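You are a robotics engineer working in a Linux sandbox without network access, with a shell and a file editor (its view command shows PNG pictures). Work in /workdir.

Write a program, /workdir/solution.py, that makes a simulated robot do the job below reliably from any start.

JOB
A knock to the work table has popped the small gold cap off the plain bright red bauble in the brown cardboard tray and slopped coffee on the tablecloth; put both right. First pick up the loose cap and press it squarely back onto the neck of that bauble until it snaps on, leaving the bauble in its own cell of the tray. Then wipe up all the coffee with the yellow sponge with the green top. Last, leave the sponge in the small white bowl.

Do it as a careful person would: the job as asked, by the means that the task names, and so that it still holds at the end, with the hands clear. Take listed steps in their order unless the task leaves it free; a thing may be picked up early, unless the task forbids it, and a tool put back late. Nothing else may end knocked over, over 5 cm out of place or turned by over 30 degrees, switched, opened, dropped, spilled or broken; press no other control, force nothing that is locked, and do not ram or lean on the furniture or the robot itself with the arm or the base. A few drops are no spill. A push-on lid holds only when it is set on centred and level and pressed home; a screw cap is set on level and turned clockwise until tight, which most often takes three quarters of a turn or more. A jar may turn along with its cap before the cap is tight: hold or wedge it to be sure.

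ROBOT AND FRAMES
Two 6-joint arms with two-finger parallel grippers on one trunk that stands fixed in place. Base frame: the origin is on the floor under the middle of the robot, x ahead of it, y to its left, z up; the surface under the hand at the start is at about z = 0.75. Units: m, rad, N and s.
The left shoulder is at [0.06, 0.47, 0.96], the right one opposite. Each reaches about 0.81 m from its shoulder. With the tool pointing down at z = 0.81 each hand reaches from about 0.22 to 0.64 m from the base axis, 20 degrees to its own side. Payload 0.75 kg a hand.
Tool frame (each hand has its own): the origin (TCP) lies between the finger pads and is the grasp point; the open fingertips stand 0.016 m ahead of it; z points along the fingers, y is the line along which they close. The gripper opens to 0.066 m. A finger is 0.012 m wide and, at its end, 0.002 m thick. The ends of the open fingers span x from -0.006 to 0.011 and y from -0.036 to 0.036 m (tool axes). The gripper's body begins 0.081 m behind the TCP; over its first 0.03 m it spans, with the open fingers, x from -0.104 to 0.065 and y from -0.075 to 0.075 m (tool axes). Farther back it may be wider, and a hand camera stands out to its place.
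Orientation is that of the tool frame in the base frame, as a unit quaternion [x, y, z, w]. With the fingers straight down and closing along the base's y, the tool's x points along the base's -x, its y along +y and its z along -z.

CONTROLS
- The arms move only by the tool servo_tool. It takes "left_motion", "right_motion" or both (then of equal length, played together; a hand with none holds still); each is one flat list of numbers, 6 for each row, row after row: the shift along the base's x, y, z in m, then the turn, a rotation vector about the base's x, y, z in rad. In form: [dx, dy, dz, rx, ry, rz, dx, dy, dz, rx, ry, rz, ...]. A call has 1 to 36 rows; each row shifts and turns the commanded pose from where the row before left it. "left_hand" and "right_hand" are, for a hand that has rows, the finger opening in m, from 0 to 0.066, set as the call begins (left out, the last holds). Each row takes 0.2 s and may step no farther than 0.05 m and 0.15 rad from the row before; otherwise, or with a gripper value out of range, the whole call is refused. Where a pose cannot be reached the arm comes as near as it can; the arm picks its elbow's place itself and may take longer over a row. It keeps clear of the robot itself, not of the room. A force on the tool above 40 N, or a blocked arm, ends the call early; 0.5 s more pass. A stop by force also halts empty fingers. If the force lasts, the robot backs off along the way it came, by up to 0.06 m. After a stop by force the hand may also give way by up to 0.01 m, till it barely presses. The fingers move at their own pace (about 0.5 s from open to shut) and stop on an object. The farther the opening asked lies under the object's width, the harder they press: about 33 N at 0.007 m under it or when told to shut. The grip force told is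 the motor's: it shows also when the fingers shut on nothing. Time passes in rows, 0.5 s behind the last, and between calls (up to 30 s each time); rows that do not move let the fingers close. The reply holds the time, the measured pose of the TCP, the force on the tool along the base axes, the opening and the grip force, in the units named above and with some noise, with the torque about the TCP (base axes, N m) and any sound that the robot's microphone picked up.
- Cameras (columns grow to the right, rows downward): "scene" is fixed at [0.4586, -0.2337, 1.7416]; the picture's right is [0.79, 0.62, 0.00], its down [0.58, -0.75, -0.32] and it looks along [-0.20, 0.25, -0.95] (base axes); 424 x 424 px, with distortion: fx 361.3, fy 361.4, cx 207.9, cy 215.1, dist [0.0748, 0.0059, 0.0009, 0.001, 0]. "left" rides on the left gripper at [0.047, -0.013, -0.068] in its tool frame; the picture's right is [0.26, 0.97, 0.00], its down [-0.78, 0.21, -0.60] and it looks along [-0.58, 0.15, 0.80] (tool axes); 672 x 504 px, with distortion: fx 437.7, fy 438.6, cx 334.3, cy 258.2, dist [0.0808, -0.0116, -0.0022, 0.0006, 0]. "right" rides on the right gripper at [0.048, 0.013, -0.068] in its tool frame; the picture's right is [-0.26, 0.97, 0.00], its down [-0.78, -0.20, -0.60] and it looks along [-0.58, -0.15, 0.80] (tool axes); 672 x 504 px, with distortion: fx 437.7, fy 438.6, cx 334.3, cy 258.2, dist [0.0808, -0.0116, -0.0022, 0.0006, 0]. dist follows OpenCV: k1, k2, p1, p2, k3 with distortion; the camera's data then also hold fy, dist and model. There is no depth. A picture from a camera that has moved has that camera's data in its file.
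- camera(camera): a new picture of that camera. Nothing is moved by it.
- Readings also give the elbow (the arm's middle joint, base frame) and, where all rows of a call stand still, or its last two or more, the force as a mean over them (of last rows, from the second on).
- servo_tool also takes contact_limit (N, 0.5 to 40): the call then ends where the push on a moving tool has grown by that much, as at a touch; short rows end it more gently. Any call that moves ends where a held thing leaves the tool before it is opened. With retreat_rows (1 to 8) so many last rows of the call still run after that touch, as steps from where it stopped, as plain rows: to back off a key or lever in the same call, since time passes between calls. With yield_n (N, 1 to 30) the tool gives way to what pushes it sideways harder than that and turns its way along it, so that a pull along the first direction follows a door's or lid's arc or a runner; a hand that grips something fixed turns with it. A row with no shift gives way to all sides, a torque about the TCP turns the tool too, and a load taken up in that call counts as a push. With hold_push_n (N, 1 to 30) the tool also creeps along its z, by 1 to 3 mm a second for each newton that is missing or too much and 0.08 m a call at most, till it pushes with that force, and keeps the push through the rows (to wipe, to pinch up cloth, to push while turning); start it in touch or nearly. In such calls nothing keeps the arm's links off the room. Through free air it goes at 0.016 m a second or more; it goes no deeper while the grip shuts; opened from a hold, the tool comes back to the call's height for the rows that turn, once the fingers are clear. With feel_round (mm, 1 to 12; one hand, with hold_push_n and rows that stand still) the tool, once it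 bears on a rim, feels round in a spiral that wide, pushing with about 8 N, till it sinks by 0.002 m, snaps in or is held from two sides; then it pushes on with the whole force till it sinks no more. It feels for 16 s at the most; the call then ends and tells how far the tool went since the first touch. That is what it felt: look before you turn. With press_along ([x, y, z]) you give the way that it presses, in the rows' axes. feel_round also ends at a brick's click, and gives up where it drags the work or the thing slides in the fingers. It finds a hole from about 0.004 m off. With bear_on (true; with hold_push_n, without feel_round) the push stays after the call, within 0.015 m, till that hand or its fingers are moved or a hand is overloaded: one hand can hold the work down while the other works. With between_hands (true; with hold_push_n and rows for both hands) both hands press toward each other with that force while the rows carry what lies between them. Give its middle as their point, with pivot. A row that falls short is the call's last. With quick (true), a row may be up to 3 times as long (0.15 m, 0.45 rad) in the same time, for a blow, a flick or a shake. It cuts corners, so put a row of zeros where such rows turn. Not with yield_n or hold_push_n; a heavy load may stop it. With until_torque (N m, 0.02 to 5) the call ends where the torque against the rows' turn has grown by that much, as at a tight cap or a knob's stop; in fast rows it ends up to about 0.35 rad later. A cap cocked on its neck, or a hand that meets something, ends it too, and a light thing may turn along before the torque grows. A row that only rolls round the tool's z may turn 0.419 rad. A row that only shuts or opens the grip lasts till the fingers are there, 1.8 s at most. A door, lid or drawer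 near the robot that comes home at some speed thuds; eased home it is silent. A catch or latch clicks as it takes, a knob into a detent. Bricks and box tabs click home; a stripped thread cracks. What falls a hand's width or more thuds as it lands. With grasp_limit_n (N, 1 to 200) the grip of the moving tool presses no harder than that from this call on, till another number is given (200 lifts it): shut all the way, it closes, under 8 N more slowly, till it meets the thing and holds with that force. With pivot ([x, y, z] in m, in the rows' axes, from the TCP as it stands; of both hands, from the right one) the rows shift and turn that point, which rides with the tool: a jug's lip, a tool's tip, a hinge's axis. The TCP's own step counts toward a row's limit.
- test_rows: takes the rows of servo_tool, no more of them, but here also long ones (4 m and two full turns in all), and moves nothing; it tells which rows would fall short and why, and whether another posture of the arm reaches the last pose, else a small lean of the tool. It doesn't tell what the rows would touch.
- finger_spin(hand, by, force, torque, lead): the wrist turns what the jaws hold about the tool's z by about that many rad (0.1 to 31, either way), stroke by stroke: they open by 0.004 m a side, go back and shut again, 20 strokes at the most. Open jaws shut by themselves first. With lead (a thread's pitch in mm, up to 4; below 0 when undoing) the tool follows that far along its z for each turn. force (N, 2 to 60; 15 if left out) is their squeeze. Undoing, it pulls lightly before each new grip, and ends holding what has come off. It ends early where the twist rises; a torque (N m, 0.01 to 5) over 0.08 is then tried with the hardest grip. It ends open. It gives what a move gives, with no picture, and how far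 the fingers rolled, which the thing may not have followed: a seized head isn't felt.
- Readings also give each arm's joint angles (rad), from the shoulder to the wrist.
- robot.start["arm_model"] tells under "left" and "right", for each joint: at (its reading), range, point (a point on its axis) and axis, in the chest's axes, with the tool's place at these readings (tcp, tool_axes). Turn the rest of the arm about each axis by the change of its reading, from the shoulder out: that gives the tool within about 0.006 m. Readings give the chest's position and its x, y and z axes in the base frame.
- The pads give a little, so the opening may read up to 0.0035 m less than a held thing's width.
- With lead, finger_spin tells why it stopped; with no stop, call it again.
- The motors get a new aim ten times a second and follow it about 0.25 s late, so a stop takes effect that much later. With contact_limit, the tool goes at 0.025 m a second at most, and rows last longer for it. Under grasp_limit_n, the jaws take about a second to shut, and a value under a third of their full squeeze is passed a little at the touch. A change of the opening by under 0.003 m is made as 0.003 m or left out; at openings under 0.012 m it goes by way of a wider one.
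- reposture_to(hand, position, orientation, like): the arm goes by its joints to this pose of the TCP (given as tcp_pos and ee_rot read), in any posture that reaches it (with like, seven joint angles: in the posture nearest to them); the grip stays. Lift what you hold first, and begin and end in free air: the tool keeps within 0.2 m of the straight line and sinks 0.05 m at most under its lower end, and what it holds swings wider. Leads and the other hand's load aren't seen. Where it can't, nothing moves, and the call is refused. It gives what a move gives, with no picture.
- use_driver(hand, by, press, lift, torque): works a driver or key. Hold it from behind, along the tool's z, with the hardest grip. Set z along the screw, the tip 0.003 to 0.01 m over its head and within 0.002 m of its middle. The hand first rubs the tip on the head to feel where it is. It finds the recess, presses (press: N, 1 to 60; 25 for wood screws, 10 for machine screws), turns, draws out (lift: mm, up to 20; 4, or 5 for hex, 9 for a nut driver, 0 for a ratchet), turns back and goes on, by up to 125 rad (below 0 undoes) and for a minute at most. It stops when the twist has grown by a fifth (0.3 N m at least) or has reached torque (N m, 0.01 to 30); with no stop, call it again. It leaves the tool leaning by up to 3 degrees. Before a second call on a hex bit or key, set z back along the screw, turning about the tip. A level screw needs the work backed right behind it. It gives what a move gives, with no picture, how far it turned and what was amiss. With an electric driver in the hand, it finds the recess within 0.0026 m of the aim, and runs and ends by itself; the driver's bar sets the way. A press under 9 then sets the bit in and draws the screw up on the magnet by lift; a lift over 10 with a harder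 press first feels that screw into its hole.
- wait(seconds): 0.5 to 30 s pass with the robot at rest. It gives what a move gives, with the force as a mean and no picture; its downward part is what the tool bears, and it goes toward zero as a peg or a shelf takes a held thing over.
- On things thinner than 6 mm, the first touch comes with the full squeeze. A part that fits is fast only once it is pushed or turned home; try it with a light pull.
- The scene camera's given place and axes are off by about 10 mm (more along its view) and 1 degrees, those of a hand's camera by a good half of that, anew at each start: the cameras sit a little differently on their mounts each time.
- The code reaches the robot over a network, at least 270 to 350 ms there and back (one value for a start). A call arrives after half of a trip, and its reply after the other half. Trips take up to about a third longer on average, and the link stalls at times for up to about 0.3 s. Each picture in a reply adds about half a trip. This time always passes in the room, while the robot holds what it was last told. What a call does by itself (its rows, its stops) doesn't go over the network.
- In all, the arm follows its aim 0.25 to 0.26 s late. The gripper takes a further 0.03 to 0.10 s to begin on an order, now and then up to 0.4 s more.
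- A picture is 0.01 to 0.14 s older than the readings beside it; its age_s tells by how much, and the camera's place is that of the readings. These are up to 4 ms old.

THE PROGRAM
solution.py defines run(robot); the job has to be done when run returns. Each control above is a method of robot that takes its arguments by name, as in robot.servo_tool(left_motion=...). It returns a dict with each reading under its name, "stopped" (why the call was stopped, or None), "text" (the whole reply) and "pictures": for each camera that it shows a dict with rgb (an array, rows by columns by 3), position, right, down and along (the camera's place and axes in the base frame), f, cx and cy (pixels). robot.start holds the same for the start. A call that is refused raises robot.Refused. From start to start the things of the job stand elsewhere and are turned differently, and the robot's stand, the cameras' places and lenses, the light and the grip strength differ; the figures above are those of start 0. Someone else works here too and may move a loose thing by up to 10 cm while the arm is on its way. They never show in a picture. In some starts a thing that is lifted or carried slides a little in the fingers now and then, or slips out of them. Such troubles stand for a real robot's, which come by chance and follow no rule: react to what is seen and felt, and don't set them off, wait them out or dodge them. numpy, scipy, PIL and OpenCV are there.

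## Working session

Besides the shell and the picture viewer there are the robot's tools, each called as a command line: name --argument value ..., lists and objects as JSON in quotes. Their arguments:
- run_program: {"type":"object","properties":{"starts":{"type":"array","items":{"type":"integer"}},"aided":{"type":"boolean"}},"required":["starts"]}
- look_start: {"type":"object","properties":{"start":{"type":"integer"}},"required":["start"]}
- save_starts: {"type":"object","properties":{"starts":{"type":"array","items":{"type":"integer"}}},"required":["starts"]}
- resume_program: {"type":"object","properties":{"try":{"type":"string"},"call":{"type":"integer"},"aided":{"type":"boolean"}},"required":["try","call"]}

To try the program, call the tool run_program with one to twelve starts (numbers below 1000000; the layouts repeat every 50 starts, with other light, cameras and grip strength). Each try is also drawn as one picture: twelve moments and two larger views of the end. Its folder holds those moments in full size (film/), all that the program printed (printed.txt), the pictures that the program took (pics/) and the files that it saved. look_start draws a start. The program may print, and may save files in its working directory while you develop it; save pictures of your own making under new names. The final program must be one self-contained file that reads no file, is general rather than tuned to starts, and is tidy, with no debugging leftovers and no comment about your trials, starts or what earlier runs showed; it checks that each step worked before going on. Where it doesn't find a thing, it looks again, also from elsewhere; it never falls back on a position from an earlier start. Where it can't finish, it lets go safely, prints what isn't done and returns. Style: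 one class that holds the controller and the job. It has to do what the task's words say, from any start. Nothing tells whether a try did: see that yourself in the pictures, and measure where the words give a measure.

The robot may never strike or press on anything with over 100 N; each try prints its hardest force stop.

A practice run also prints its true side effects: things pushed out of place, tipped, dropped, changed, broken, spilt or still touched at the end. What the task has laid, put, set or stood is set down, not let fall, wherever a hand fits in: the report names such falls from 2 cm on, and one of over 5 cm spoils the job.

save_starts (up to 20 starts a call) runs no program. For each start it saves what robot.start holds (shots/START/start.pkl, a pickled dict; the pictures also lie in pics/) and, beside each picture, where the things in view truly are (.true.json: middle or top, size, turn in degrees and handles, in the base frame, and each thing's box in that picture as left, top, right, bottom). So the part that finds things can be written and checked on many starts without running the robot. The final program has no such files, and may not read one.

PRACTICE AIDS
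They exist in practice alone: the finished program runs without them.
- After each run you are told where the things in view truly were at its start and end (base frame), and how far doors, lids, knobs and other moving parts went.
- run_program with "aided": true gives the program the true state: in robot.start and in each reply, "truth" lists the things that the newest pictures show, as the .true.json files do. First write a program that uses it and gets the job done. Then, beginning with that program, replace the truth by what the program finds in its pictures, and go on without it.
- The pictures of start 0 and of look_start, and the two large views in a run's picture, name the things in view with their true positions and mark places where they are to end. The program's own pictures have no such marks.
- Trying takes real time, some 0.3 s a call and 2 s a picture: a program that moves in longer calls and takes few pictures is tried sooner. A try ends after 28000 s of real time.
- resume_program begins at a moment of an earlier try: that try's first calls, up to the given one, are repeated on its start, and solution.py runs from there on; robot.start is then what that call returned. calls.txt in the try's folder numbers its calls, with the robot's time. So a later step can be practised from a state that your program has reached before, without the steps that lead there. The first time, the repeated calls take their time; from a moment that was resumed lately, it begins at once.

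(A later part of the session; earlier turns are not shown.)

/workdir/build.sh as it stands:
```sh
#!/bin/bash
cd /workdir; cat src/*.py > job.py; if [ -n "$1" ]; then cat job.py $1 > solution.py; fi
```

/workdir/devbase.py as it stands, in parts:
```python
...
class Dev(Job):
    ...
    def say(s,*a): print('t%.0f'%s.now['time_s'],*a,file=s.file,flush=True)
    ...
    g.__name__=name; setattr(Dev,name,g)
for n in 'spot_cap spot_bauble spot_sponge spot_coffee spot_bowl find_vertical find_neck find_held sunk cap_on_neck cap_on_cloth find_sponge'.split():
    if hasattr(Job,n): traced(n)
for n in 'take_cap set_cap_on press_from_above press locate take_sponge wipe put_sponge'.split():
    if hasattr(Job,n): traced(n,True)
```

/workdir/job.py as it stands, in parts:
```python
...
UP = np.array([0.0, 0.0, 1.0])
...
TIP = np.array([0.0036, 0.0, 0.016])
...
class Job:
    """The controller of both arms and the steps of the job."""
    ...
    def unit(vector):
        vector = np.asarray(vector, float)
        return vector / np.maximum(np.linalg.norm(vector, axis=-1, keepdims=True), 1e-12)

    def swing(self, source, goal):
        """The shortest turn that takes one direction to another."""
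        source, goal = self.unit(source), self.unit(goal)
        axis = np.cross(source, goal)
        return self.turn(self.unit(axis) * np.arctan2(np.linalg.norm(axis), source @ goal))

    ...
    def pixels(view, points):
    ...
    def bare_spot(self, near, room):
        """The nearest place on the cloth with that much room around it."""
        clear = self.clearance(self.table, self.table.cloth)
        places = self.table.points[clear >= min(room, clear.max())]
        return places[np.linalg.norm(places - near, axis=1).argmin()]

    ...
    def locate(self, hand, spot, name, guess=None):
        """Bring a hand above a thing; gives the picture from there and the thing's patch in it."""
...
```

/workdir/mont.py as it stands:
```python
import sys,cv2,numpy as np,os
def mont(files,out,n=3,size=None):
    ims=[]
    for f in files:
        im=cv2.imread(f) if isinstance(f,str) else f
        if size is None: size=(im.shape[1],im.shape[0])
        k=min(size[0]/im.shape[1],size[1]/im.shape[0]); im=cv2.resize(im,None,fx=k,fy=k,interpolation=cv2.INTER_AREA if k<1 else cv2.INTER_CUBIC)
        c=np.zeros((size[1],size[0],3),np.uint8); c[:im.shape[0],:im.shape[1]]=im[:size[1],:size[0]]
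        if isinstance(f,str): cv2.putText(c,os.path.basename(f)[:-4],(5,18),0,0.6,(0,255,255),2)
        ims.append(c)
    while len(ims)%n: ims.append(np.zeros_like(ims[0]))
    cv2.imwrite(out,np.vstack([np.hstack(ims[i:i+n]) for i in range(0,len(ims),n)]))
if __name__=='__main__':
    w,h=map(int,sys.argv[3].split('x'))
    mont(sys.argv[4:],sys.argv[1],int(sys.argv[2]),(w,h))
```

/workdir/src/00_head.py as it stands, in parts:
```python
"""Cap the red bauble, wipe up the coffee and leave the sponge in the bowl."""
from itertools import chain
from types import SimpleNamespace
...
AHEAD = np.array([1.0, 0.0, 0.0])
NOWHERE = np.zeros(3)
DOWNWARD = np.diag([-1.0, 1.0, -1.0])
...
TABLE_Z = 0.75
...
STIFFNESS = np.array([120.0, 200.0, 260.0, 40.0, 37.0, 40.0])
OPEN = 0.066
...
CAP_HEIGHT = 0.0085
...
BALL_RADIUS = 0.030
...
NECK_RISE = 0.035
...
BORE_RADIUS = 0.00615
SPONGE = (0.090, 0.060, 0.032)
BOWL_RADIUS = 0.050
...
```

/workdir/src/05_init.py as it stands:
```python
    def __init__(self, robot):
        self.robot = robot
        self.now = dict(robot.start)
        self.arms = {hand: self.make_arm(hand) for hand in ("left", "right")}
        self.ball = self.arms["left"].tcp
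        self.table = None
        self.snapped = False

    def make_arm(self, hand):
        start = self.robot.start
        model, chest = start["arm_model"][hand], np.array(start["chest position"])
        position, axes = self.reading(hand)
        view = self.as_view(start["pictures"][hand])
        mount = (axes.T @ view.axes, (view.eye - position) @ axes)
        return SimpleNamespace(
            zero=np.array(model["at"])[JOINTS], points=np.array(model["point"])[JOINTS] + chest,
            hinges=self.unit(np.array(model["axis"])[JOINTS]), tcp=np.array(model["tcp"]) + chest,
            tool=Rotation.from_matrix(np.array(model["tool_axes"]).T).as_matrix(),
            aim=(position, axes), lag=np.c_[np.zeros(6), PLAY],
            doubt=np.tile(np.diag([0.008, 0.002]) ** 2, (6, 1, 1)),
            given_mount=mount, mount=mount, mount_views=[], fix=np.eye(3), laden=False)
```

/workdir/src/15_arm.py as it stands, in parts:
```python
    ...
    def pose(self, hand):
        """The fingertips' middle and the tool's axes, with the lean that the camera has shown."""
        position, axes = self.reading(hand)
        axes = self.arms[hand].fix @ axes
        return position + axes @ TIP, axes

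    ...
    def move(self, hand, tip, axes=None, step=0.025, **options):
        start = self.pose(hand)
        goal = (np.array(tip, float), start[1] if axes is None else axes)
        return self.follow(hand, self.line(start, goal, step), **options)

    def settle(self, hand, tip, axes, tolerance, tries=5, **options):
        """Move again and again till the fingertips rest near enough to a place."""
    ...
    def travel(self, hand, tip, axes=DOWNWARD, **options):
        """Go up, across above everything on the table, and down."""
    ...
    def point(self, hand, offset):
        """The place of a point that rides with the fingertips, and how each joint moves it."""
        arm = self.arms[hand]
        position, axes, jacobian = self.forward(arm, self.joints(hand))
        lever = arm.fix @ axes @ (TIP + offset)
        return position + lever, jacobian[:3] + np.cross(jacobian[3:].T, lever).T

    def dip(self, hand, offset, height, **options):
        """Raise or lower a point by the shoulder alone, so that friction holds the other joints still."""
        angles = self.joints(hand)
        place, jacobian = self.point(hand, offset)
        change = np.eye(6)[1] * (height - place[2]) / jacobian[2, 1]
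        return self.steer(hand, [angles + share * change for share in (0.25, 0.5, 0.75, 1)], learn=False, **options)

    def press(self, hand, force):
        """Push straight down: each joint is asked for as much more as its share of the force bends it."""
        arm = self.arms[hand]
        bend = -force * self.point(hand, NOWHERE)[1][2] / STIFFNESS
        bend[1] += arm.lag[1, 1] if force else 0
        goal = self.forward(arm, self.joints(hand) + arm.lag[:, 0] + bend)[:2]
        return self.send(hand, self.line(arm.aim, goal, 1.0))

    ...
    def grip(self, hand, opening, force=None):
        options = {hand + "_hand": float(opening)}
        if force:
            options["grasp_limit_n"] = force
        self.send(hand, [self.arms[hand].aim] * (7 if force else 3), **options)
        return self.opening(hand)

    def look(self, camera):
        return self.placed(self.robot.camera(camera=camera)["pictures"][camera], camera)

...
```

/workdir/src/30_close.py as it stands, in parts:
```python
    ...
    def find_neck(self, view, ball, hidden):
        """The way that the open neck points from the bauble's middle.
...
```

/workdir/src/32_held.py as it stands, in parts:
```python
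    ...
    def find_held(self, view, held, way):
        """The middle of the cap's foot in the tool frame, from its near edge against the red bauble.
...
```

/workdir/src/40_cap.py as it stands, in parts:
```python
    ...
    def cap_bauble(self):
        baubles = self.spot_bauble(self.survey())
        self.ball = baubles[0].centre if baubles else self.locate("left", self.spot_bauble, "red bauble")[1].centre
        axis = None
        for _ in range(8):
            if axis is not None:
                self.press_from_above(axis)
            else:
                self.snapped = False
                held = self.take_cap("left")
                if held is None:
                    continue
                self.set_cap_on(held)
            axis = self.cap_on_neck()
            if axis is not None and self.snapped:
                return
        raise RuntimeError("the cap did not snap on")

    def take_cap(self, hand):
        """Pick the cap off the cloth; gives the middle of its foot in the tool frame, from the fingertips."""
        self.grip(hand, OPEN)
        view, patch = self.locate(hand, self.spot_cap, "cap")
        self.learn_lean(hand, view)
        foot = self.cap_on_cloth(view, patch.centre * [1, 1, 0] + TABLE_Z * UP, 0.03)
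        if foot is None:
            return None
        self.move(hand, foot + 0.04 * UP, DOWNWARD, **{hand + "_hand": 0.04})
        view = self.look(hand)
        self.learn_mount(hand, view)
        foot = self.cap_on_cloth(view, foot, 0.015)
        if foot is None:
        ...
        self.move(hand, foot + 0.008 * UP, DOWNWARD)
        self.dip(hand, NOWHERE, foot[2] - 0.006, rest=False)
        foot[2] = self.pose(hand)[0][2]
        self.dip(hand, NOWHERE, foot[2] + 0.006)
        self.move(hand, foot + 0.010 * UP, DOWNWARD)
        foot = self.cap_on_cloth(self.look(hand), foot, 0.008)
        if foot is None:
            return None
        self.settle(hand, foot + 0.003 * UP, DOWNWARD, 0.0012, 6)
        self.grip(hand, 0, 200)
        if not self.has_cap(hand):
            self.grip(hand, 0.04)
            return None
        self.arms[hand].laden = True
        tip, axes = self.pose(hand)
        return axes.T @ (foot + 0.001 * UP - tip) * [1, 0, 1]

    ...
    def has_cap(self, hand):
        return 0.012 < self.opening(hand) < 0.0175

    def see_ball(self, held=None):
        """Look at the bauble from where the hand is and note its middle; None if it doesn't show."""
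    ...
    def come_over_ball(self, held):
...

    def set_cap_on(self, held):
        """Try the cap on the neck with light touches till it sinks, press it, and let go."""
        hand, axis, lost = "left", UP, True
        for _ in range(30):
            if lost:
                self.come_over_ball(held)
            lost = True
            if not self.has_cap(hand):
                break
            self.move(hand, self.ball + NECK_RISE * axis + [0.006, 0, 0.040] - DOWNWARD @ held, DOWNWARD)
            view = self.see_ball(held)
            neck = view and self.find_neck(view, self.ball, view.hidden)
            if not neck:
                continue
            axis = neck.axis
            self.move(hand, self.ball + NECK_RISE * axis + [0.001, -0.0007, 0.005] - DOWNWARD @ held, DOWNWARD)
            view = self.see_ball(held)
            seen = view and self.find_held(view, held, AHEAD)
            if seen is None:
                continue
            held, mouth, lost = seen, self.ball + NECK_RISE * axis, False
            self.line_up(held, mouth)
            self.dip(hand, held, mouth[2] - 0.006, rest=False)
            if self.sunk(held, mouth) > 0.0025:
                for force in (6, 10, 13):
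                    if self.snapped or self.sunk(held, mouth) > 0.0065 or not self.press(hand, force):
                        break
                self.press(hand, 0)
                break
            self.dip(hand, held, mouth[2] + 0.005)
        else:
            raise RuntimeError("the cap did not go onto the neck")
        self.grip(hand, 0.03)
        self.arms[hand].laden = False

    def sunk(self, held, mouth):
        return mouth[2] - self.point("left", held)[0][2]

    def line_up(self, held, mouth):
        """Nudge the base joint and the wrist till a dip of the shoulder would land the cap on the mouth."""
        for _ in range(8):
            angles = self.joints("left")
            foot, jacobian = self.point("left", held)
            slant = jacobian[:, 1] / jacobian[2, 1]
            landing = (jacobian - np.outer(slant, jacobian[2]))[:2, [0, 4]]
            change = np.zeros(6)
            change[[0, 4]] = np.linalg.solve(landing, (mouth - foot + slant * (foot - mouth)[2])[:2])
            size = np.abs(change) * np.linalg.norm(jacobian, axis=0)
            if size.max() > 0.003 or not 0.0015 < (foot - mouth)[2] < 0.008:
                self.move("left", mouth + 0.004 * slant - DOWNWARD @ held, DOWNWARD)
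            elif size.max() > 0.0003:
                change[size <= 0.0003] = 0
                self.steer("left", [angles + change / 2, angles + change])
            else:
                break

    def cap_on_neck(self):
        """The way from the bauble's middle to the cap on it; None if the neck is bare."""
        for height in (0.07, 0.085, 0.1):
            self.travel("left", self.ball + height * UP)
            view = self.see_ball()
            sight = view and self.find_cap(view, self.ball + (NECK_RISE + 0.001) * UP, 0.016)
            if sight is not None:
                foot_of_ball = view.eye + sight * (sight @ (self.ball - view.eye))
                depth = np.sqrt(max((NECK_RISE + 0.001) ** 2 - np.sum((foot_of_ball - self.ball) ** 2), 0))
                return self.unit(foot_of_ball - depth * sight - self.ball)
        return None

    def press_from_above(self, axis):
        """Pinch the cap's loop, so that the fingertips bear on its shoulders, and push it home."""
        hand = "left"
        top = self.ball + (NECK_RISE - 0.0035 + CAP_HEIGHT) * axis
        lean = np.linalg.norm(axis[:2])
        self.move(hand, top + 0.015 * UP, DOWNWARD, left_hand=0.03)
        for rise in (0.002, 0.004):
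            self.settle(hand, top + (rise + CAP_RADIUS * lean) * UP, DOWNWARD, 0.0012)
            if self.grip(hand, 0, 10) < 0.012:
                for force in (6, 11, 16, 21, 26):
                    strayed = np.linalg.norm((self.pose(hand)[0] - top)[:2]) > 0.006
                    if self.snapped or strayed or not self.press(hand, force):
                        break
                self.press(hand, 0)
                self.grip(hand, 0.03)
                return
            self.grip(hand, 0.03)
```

View /workdir/tmp/a.png

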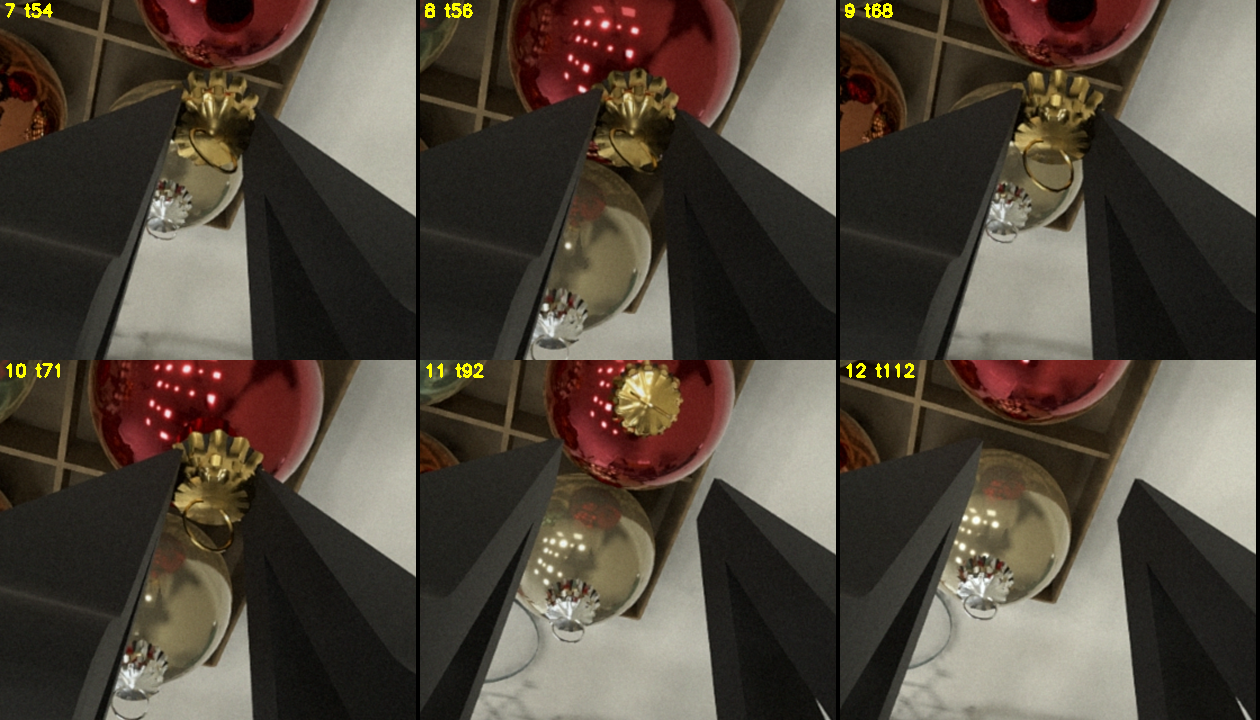

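```bash
cd /workdir
for s in 6 8 9; do echo == $s; grep -B1 -E "sunk|press \(|snap|cap_on_neck" runs/021_start$s/log.txt | grep -v "^--" | cut -c1-150 | sed "s/('sponge'[^)]*)//" | uniq; done
```

```text
== 6
t74    . l [376.9 330.6 820.9] F [-9.1  5.8 14.3] w 14.6 g 33 
t74 sunk 0.0001151
t88    . l [374.8 331.6 818.4] F [-1.6  2.2 11.3] w 14.6 g 33 
t88 sunk 0.002902
t88 > press (left 6)
t90 press True
t90 sunk 0.003602
t90 > press (left 10)
t91 press True
t91 sunk 0.00401
t91 > press (left 13)
t92    . l [374.9 330.8 816.4] F [-1.3  1.9 17.2] w 14.6 g 33 heard: snap
t92 !! heard: snap
t92 press True
t92 > press (left 0)
t98   look 11 left [('plain ba', [0.373, 0.328, 0.786], 2), , ('bauble c', [0.374, 0.327, 0.823], 2)]
t98 cap_on_neck [-21.6 -24.7 999.5]
== 8
t58    . l [374.3 231.4 820.2] F [ 1.  -1.4  9.4] w 14.8 g 24 
t58 sunk 0.0009393
t83    . l [373.8 232.7 820.4] F [-3.6  2.1 11.9] w 14.8 g 24 
t83 sunk 0.0008849
t115    . l [373.6 235.2 817.3] F [-5.9  6.1  5.4] w 14.8 g 24 
t115 sunk 0.003668
t115 > press (left 6)
t117 press True
t117 sunk 0.004168
t117 > press (left 10)
t118 press True
t118 sunk 0.005168
t118 > press (left 13)
t119 press True
t119 > press (left 0)
t125   look 16 left [('plain ba', [0.374, 0.231, 0.786], 4), , ('bauble c', [0.375, 0.233, 0.825], 4)]
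t125 cap_on_neck [-39.1  45.9 998.2]
t133    . l [373.6 236.2 826.3] F [ 4.6 -3.4 -0.5] w 1.4 g 10 
t133 > press (left 6)
t134 press True
t134 > press (left 11)
t136 press True
t136 > press (left 16)
t137    . l [372.8 236.7 820.9] F [ 2.9 -2.2 20.6] w 1.4 g 11 heard: snap
t137 !! heard: snap
t137 press True
t137 > press (left 0)
t142   look 17 left [('plain ba', [0.373, 0.225, 0.786], 7), , ('bauble c', [0.371, 0.221, 0.823], 7)]
t142 cap_on_neck [ -68.7 -150.2  986.3]
== 9
t64    . l [374.2 328.2 820.5] F [-6.3  2.1 14.3] w 14.7 g 33 
t64 sunk 8.307e-05
t82    . l [374.2 328.2 820.2] F [-5.3  2.  15.6] w 14.7 g 33 
t82 sunk 0.0002381
t97    . l [374.  328.6 820.2] F [-8.3  3.1 15.9] w 14.7 g 33 
t97 sunk 0.0004199
t122    . l [372.7 329.6 817. ] F [-4.2  3.3  9.4] w 14.7 g 33 
t122 sunk 0.003565
t122 > press (left 6)
t123 press True
t123 sunk 0.003965
t123 > press (left 10)
t124    . l [372.6 329.  815.7] F [-0.9  0.  13.8] w 14.7 g 33 heard: snap
t124 !! heard: snap
t124 press True
t124 > press (left 0)
t129   look 15 left [('plain ba', [0.374, 0.328, 0.786], 1), , ('bauble c', [0.373, 0.329, 0.823], 1)]
t129 cap_on_neck [-59.1   0.3 998.3]
```

```bash
cd /workdir && cat t1.py | head -30; ls runs | tail -30; cat > t14.py <<'E'
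import pickle,numpy as np,cv2,sys
from job import *
J=Job.__new__(Job)
def look(v,held,half):
    c=J.pixels(v,v.tcp+v.tool@(TIP+held-0.0105*UP)).round().astype(int)
    g=cv2.GaussianBlur(np.float32(v.rgb[...,1]),(0,0),1.5)
    return g[c[1]-half:c[1]+half+1,c[0]-half:c[0]+half+1],c
for r in sys.argv[1:]:
    V=pickle.load(open(r+'/views.pkl','rb')); ref=None; print(r)
    for i,(c,t,v) in enumerate(V):
        if c!='left' or not .012<v.opening<.0175: continue
        held=np.array([0,0,.0025])
        if ref is None: ref,c0=look(v,held,20)
        big,c=look(v,held,32)
        m=cv2.matchTemplate(big,ref,cv2.TM_CCOEFF_NORMED); k=np.unravel_index(m.argmax(),m.shape)
        tr=[x.get('tilt') for x in (getattr(v,'truth',None) or []) if x['name']=='bauble cap']
        print(i,c,'z %.0f'%(v.tcp[2]*1e3),'near %.2f best %.2f at'%(m[9:16,9:16].max(),m.max()),k[1]-12,k[0]-12,tr)
E
./build.sh; python3 t14.py runs/021_start{1,6,8,9}
```

```text
import pickle,glob,time,numpy as np,cv2
from job import *
from mont import mont
np.set_printoptions(linewidth=200,suppress=True,precision=2)
J=Job.__new__(Job)
def mk(o,nom,mount=None):
    v=J.as_view(o[2]); v.opening=o[3][o[1]+'_grip_width']; v.tool=v.axes@nom[0].T; v.tcp=v.eye-v.tool@nom[1]
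    if mount: v.axes=v.tool@mount[0]; v.eye=v.tcp+v.tool@mount[1]
    return v
def nominal(s,h):
    d=pickle.load(open(f'shots/{s}/start.pkl','rb')); v=J.as_view(d['pictures'][h]); R=Rotation.from_quat(d[h+'_ee_rot']).as_matrix()
    return R.T@v.axes,(v.eye-d[h+'_tcp_pos'])@R
if __name__=='__main__':
  ims=[]
  for run in sorted(glob.glob('runs/006_*')):
    s=int(run.split('start')[1]); out=pickle.load(open(run+'/out.pkl','rb')); nom=nominal(s,'left')
    t0=time.time()
    m=J.fit_mount([mk(out[i],nom) for i in (1,2)],*nom); t1=time.time()
    m2=J.fit_mount([mk(out[i],nom) for i in (9,10)],*nom)
    print(s,'mount',np.degrees(J.turn_of(m[0]@nom[0].T)),(m[1]-nom[1])*1e3,round(m[2],2),'tipdiff',((TIP-m[1])@m[0]-(TIP-m2[1])@m2[0])*1e3,round(m2[2],2),'t %.1f'%(t1-t0))
    red=np.array(out[0][4][0]['centre'])-[0,0,.002]
    for i in (7,8,9,10):
        v=mk(out[i],nom,m[:2]); t0=time.time(); r=J.find_vertical(v); im=v.rgb[...,::-1].copy()
        txt='  %s'%out[i][0]
        if r: 
            txt+=' up %s doubt %.2f yaw %.1f t%.1f'%(np.degrees(r.up[:2]),np.degrees(r.doubt),(np.degrees(np.arctan2(r.frame[1,0],r.frame[0,0]))+45)%90-45,time.time()-t0)
            for e in r.lines: cv2.line(im,*map(tuple,e.astype(int)),(0,255,0),2)
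            for e in r.others: cv2.line(im,*map(tuple,e.astype(int)),(0,0,255),1)
        hid=J.finger_mask(v); im[hid]=im[hid]//2+60
        if i<9:
012_start3
013_start0
013_start3
014_start0
014_start1
014_start2
014_start3
014_start4
015_start0
015_start3
016_start0
016_start1
016_start3
017_start0
017_start1
017_start3
017_start4
018_start0
018_start1
018_start2
018_start3
019_start3
020_start1
020_start2
020_start4
020_start7
021_start1
021_start6
021_start8
021_start9
runs/021_start1
5 [340 228] z 929 near 1.00 best 1.00 at 0 0 [2, 0, 0, 0, 0, 0, 0]
6 [340 228] z 885 near 0.83 best 0.83 at 0 -1 [1, 0, 0, 0, 0, 0]
7 [340 228] z 880 near 0.84 best 0.84 at 0 0 [2, 0, 0, 0, 0, 0]
8 [340 228] z 841 near 0.81 best 0.81 at 0 -1 [1, 0, 0, 0, 0, 0]
9 [340 228] z 879 near 0.39 best 0.55 at -12 -9 [18, 0, 0, 0, 0, 0]
10 [340 228] z 842 near 0.42 best 0.54 at -12 -7 [19, 0, 0, 0, 0, 0]
runs/021_start6
5 [350 180] z 925 near 1.00 best 1.00 at 0 0 [2, 0, 0, 0, 0, 0, 0]
6 [350 180] z 887 near 0.99 best 0.99 at 0 0 [1, 0, 0, 0, 0, 0]
7 [350 180] z 876 near 0.97 best 0.97 at 0 0 [1, 0, 0, 0, 0, 0]
8 [350 180] z 842 near 0.95 best 0.95 at 0 0 [1, 0, 0, 0, 0, 0]
9 [350 180] z 880 near 0.73 best 0.76 at -12 -1 [7, 0, 0, 0, 0, 0]
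10 [350 180] z 841 near 0.72 best 0.72 at -3 -1 [8, 0, 0, 0, 0, 0]
runs/021_start8
5 [319 237] z 927 near 1.00 best 1.00 at 0 0 [1, 0, 0, 0, 0, 0, 0]
6 [319 237] z 888 near 0.99 best 0.99 at 0 0 [1, 0, 0, 0, 0, 0]
7 [319 237] z 876 near 0.98 best 0.98 at 0 0 [1, 0, 0, 0, 0, 0]
8 [319 237] z 845 near 0.96 best 0.96 at 0 -1 [1, 0, 0, 0, 0, 0]
9 [319 237] z 879 near -0.05 best 0.55 at -12 -11 [21, 0, 0, 0, 0, 0]
10 [319 237] z 843 near 0.09 best 0.53 at -11 -10 [21, 0, 0, 0, 0, 0]
11 [319 237] z 875 near 0.98 best 0.98 at 0 1 [1, 0, 0, 0, 0, 0]
12 [319 237] z 919 near 0.98 best 0.98 at 0 1 [2, 0, 0, 0, 0, 0, 0]
13 [319 237] z 887 near 0.98 best 0.98 at 0 1 [1, 0, 0, 0, 0, 0]
14 [319 237] z 877 near 0.98 best 0.98 at 0 1 [0, 0, 0, 0, 0, 0]
15 [319 237] z 843 near 0.96 best 0.96 at 0 1 [1, 0, 0, 0, 0, 0]
runs/021_start9
5 [360 195] z 924 near 1.00 best 1.00 at 0 0 [2, 0, 0, 0, 0, 0, 0]
6 [360 195] z 888 near 0.97 best 0.97 at 0 0 [1, 0, 0, 0, 0, 0]
7 [360 195] z 876 near 0.96 best 0.96 at 0 0 [1, 0, 0, 0, 0, 0]
8 [360 195] z 841 near 0.94 best 0.94 at -1 0 [1, 0, 0, 0, 0, 0]
9 [360 195] z 880 near 0.97 best 0.97 at 0 1 [1, 0, 0, 0, 0, 0]
10 [360 195] z 841 near 0.95 best 0.95 at 0 0 [1, 0, 0, 0, 0, 0]
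11 [360 195] z 878 near 0.96 best 0.96 at -1 1 [2, 0, 0, 0, 0, 0]
12 [360 195] z 842 near 0.93 best 0.93 at -1 0 [3, 0, 0, 0, 0, 0]
13 [360 195] z 877 near 0.93 best 0.93 at -2 1 [4, 0, 0, 0, 0, 0]
14 [360 195] z 841 near 0.91 best 0.91 at -1 0 [4, 0, 0, 0, 0, 0]
```

```bash
cd /workdir && cat > t15.py <<'E'
import pickle,numpy as np,cv2,sys
from mont import mont
ims=[]
for r,idx,c in (('021_start1',(8,10),(340,228)),('021_start6',(8,10),(350,180)),('021_start8',(8,10,11,15),(319,237)),('021_start9',(8,14),(360,195))):
    V=pickle.load(open('runs/'+r+'/views.pkl','rb'))
    for i in idx:
        im=V[i][2].rgb[c[1]-85:c[1]+55,c[0]-70:c[0]+70,::-1]; im=cv2.resize(im,(280,280),interpolation=cv2.INTER_CUBIC); cv2.putText(im,f'{r[-1]}/{i}',(4,16),0,.55,(0,255,255),2); ims.append(im)
mont(ims,'tmp/a.png',5,(280,280))
E
python3 t15.py
```

```text
(no output)
```

View /workdir/tmp/a.png

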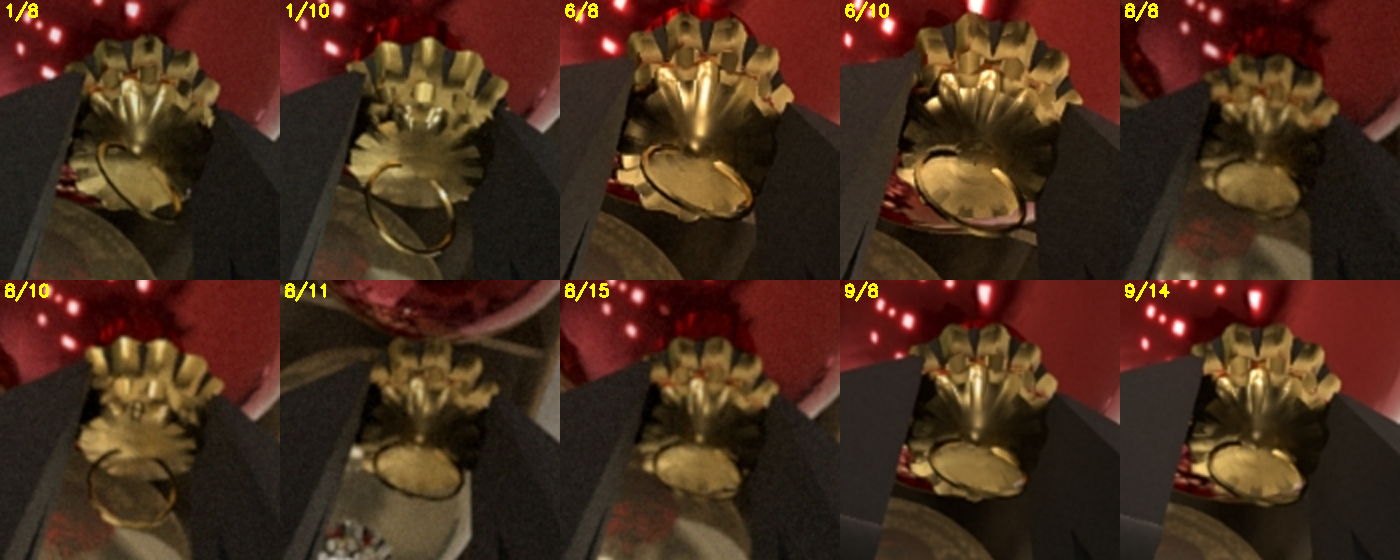

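```bash
cd /workdir
python3 - <<'E'
import re
p='src/32_held.py'; s=open(p).read()
s=s.rstrip()+'''

    def sits_as_before(self, view, first):
        """Whether the cap's top looks as it did in an earlier picture; its gleam changes as soon as it cocks."""
        column, row = np.round(self.pixels(first, first.tcp + first.tool @ (TIP - 0.008 * UP))).astype(int)
        crops = [gaussian_filter(np.float32(picture.rgb[row - half:row + half, column - half:column + half, 1]), 1.5)
                 for picture, half in ((view, 23), (first, 20))]
        return cv2.matchTemplate(*crops, cv2.TM_CCOEFF_NORMED).max() > 0.68

'''
open(p,'w').write(s)
p='src/40_cap.py'; s=open(p).read()
a=s.index('    def set_cap_on'); b=s.index('    def sunk')
s=s[:a]+'''    def set_cap_on(self, held):
        """Try the cap on the neck with light touches till it sinks, press it, and let go.

        A cap that has cocked in the fingers is put back on the cloth, to be picked up level.
        """
        hand, axis, axes, lost, first = "left", UP, DOWNWARD, True, None
        for _ in range(12):
            if lost and self.has_cap(hand):
                self.come_over_ball(held)
            lost = True
            if not self.has_cap(hand):
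                return self.let_go(hand, 0.03)
            self.move(hand, self.ball + NECK_RISE * axis + [0.006, 0, 0.040] - axes @ held, axes)
            view = self.see_ball(held)
            neck = view and self.find_neck(view, self.ball, view.hidden)
            if not neck:
                continue
            first = first or view
            if not self.sits_as_before(view, first):
                break
            axis, axes = neck.axis, self.swing(UP, UP + neck.axis) @ DOWNWARD
            self.move(hand, self.ball + NECK_RISE * axis + [0.001, -0.0007, 0.005] - axes @ held, axes)
            view = self.see_ball(held)
            seen = view and self.find_held(view, held, AHEAD)
            if seen is None:
                continue
            held, mouth, lost = seen, self.ball + NECK_RISE * axis + next(self.aims), False
            if self.touch_neck(held, mouth, axes):
                for force in (6, 10, 13):
                    if self.snapped or self.sunk(held, mouth) > 0.0058 or not self.press(hand, force * UP):
                        break
                self.press(hand, NOWHERE)
                return self.let_go(hand, 0.03)
            self.dip(hand, held, mouth[2] + 0.005)
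        self.put_cap_down(hand, held, self.ball - 0.1 * AHEAD)

    def touch_neck(self, held, mouth, axes):
        """Lower the cap with a few newtons; whether it slid over the neck."""
        self.line_up(held, mouth, axes)
        lever = self.point("left", held)[1][2, 1]
        depth = np.clip(6.0 * lever ** 2 / STIFFNESS[1], 0.004, 0.006)
        self.dip("left", held, mouth[2] - depth, rest=False)
        if 0.0013 < self.sunk(held, mouth) < 0.0027:
            self.dip("left", held, mouth[2] - depth - 0.002, rest=False)
        return self.sunk(held, mouth) > 0.0024

    def put_cap_down(self, hand, held, near):
        place = self.bare_spot(near, 0.05)
        self.travel(hand, place + 0.02 * UP)
        self.move(hand, place + 0.006 * UP - DOWNWARD @ held, DOWNWARD)
        self.dip(hand, held, TABLE_Z - 0.003, rest=False)
        self.let_go(hand, 0.035)
        self.move(hand, place + 0.04 * UP)
        self.cap = place

'''+s[b:]
s=s.replace('def line_up(self, held, mouth):','def line_up(self, held, mouth, axes):').replace('mouth + 0.004 * slant - DOWNWARD @ held, DOWNWARD)','mouth + 0.004 * slant - axes @ held, axes)')
s=s.replace('''        view, patch = self.locate(hand, self.spot_cap, "cap")
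''','''        view, patch = self.locate(hand, self.spot_cap, "cap", self.cap)
        self.cap = None
''')
s=s.replace("self.settle(hand, foot + 0.003 * UP, DOWNWARD, 0.0012, 6)","self.settle(hand, foot + 0.002 * UP, DOWNWARD, 0.001, 6)")
s=s.replace('''                self.set_cap_on(held)
''','''                self.set_cap_on(held)
                if self.cap is not None:
                    continue
''').replace("for _ in range(8):\n            if axis","for _ in range(14):\n            if axis")
s=s.replace("(NECK_RISE + 0.001)","(NECK_RISE + 0.003)")
a=s.index('    def press_from_above')
s=s[:a]+'''    def press_from_above(self, axis):
        """Straddle the cap's loop, so that the fingertips bear on its shoulders, and push it home."""
        hand, axes = "left", self.swing(UP, axis) @ DOWNWARD
        top = self.ball + (NECK_RISE - 0.0035 + CAP_HEIGHT) * axis
        self.move(hand, top + 0.015 * axis, axes, left_hand=0.024)
        self.line_up(NOWHERE, top + 0.001 * axis, axes)
        self.grip(hand, 0.009)
        self.dip(hand, NOWHERE, top[2] - 0.001, rest=False)
        through_foot = self.unit(top - self.ball + BALL_RADIUS * UP)
        for force in (8, 13, 17, 21, 25):
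            strayed = np.linalg.norm(self.pose(hand)[0] - top) > 0.006
            if self.snapped or strayed or not self.press(hand, force * through_foot):
                break
        self.press(hand, NOWHERE)
        self.dip(hand, NOWHERE, self.pose(hand)[0][2] + 0.002)
        self.grip(hand, 0.024)

'''
open(p,'w').write(s)
p='src/15_arm.py'; s=open(p).read()
s=s.replace('''        """Push straight down: each joint is asked for as much more as its share of the force bends it."""''','''        """Push against a force: each joint is asked for as much more as its share of that force bends it."""''')
s=s.replace("bend = -force * self.point(hand, NOWHERE)[1][2] / STIFFNESS","bend = -force @ self.point(hand, NOWHERE)[1] / STIFFNESS").replace("arm.lag[1, 1] if force else 0","arm.lag[1, 1] if force.any() else 0")
s=s.replace('''    def look(self, camera):''','''    def let_go(self, hand, opening=OPEN):
        self.grip(hand, opening)
        self.arms[hand].laden = False

    def look(self, camera):''')
open(p,'w').write(s)
p='src/05_init.py'; s=open(p).read()
s=s.replace('''        self.table = None
''','''        self.cap = None
        self.aims = cycle(np.array(AIMS))
        self.table = None
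''')
open(p,'w').write(s)
p='src/00_head.py'; s=open(p).read()
s=s.replace("import chain","import chain, cycle").replace("SPONGE = (","AIMS = [(x, 0.0, 0.0) for x in (-0.0008, -0.0008, -0.0015, 0.0, -0.0008, 0.0007, -0.0022)]\nSPONGE = (")
open(p,'w').write(s)
E
cat >> devbase.py <<'E'
def _touch(s,held,mouth,axes):
    r=Job.touch_neck(s,held,mouth,axes); off=s.point('left',held)[0]-mouth
    s.say('TOUCH',r,'off',off*1e3,'aim',(mouth-s.ball)*1e3,'held',held*1e3,'F',np.array(s.now['left_force'])); return r
Dev.touch_neck=_touch
E
sed -i "s/find_held sunk cap_on_neck/find_held sits_as_before cap_on_neck/; s/'take_cap set_cap_on/'take_cap put_cap_down set_cap_on/" devbase.py
cat devbase.py devrun.py > dev.py; ./build.sh dev.py; python3 -c "import solution"
```

```text
(no output)
```

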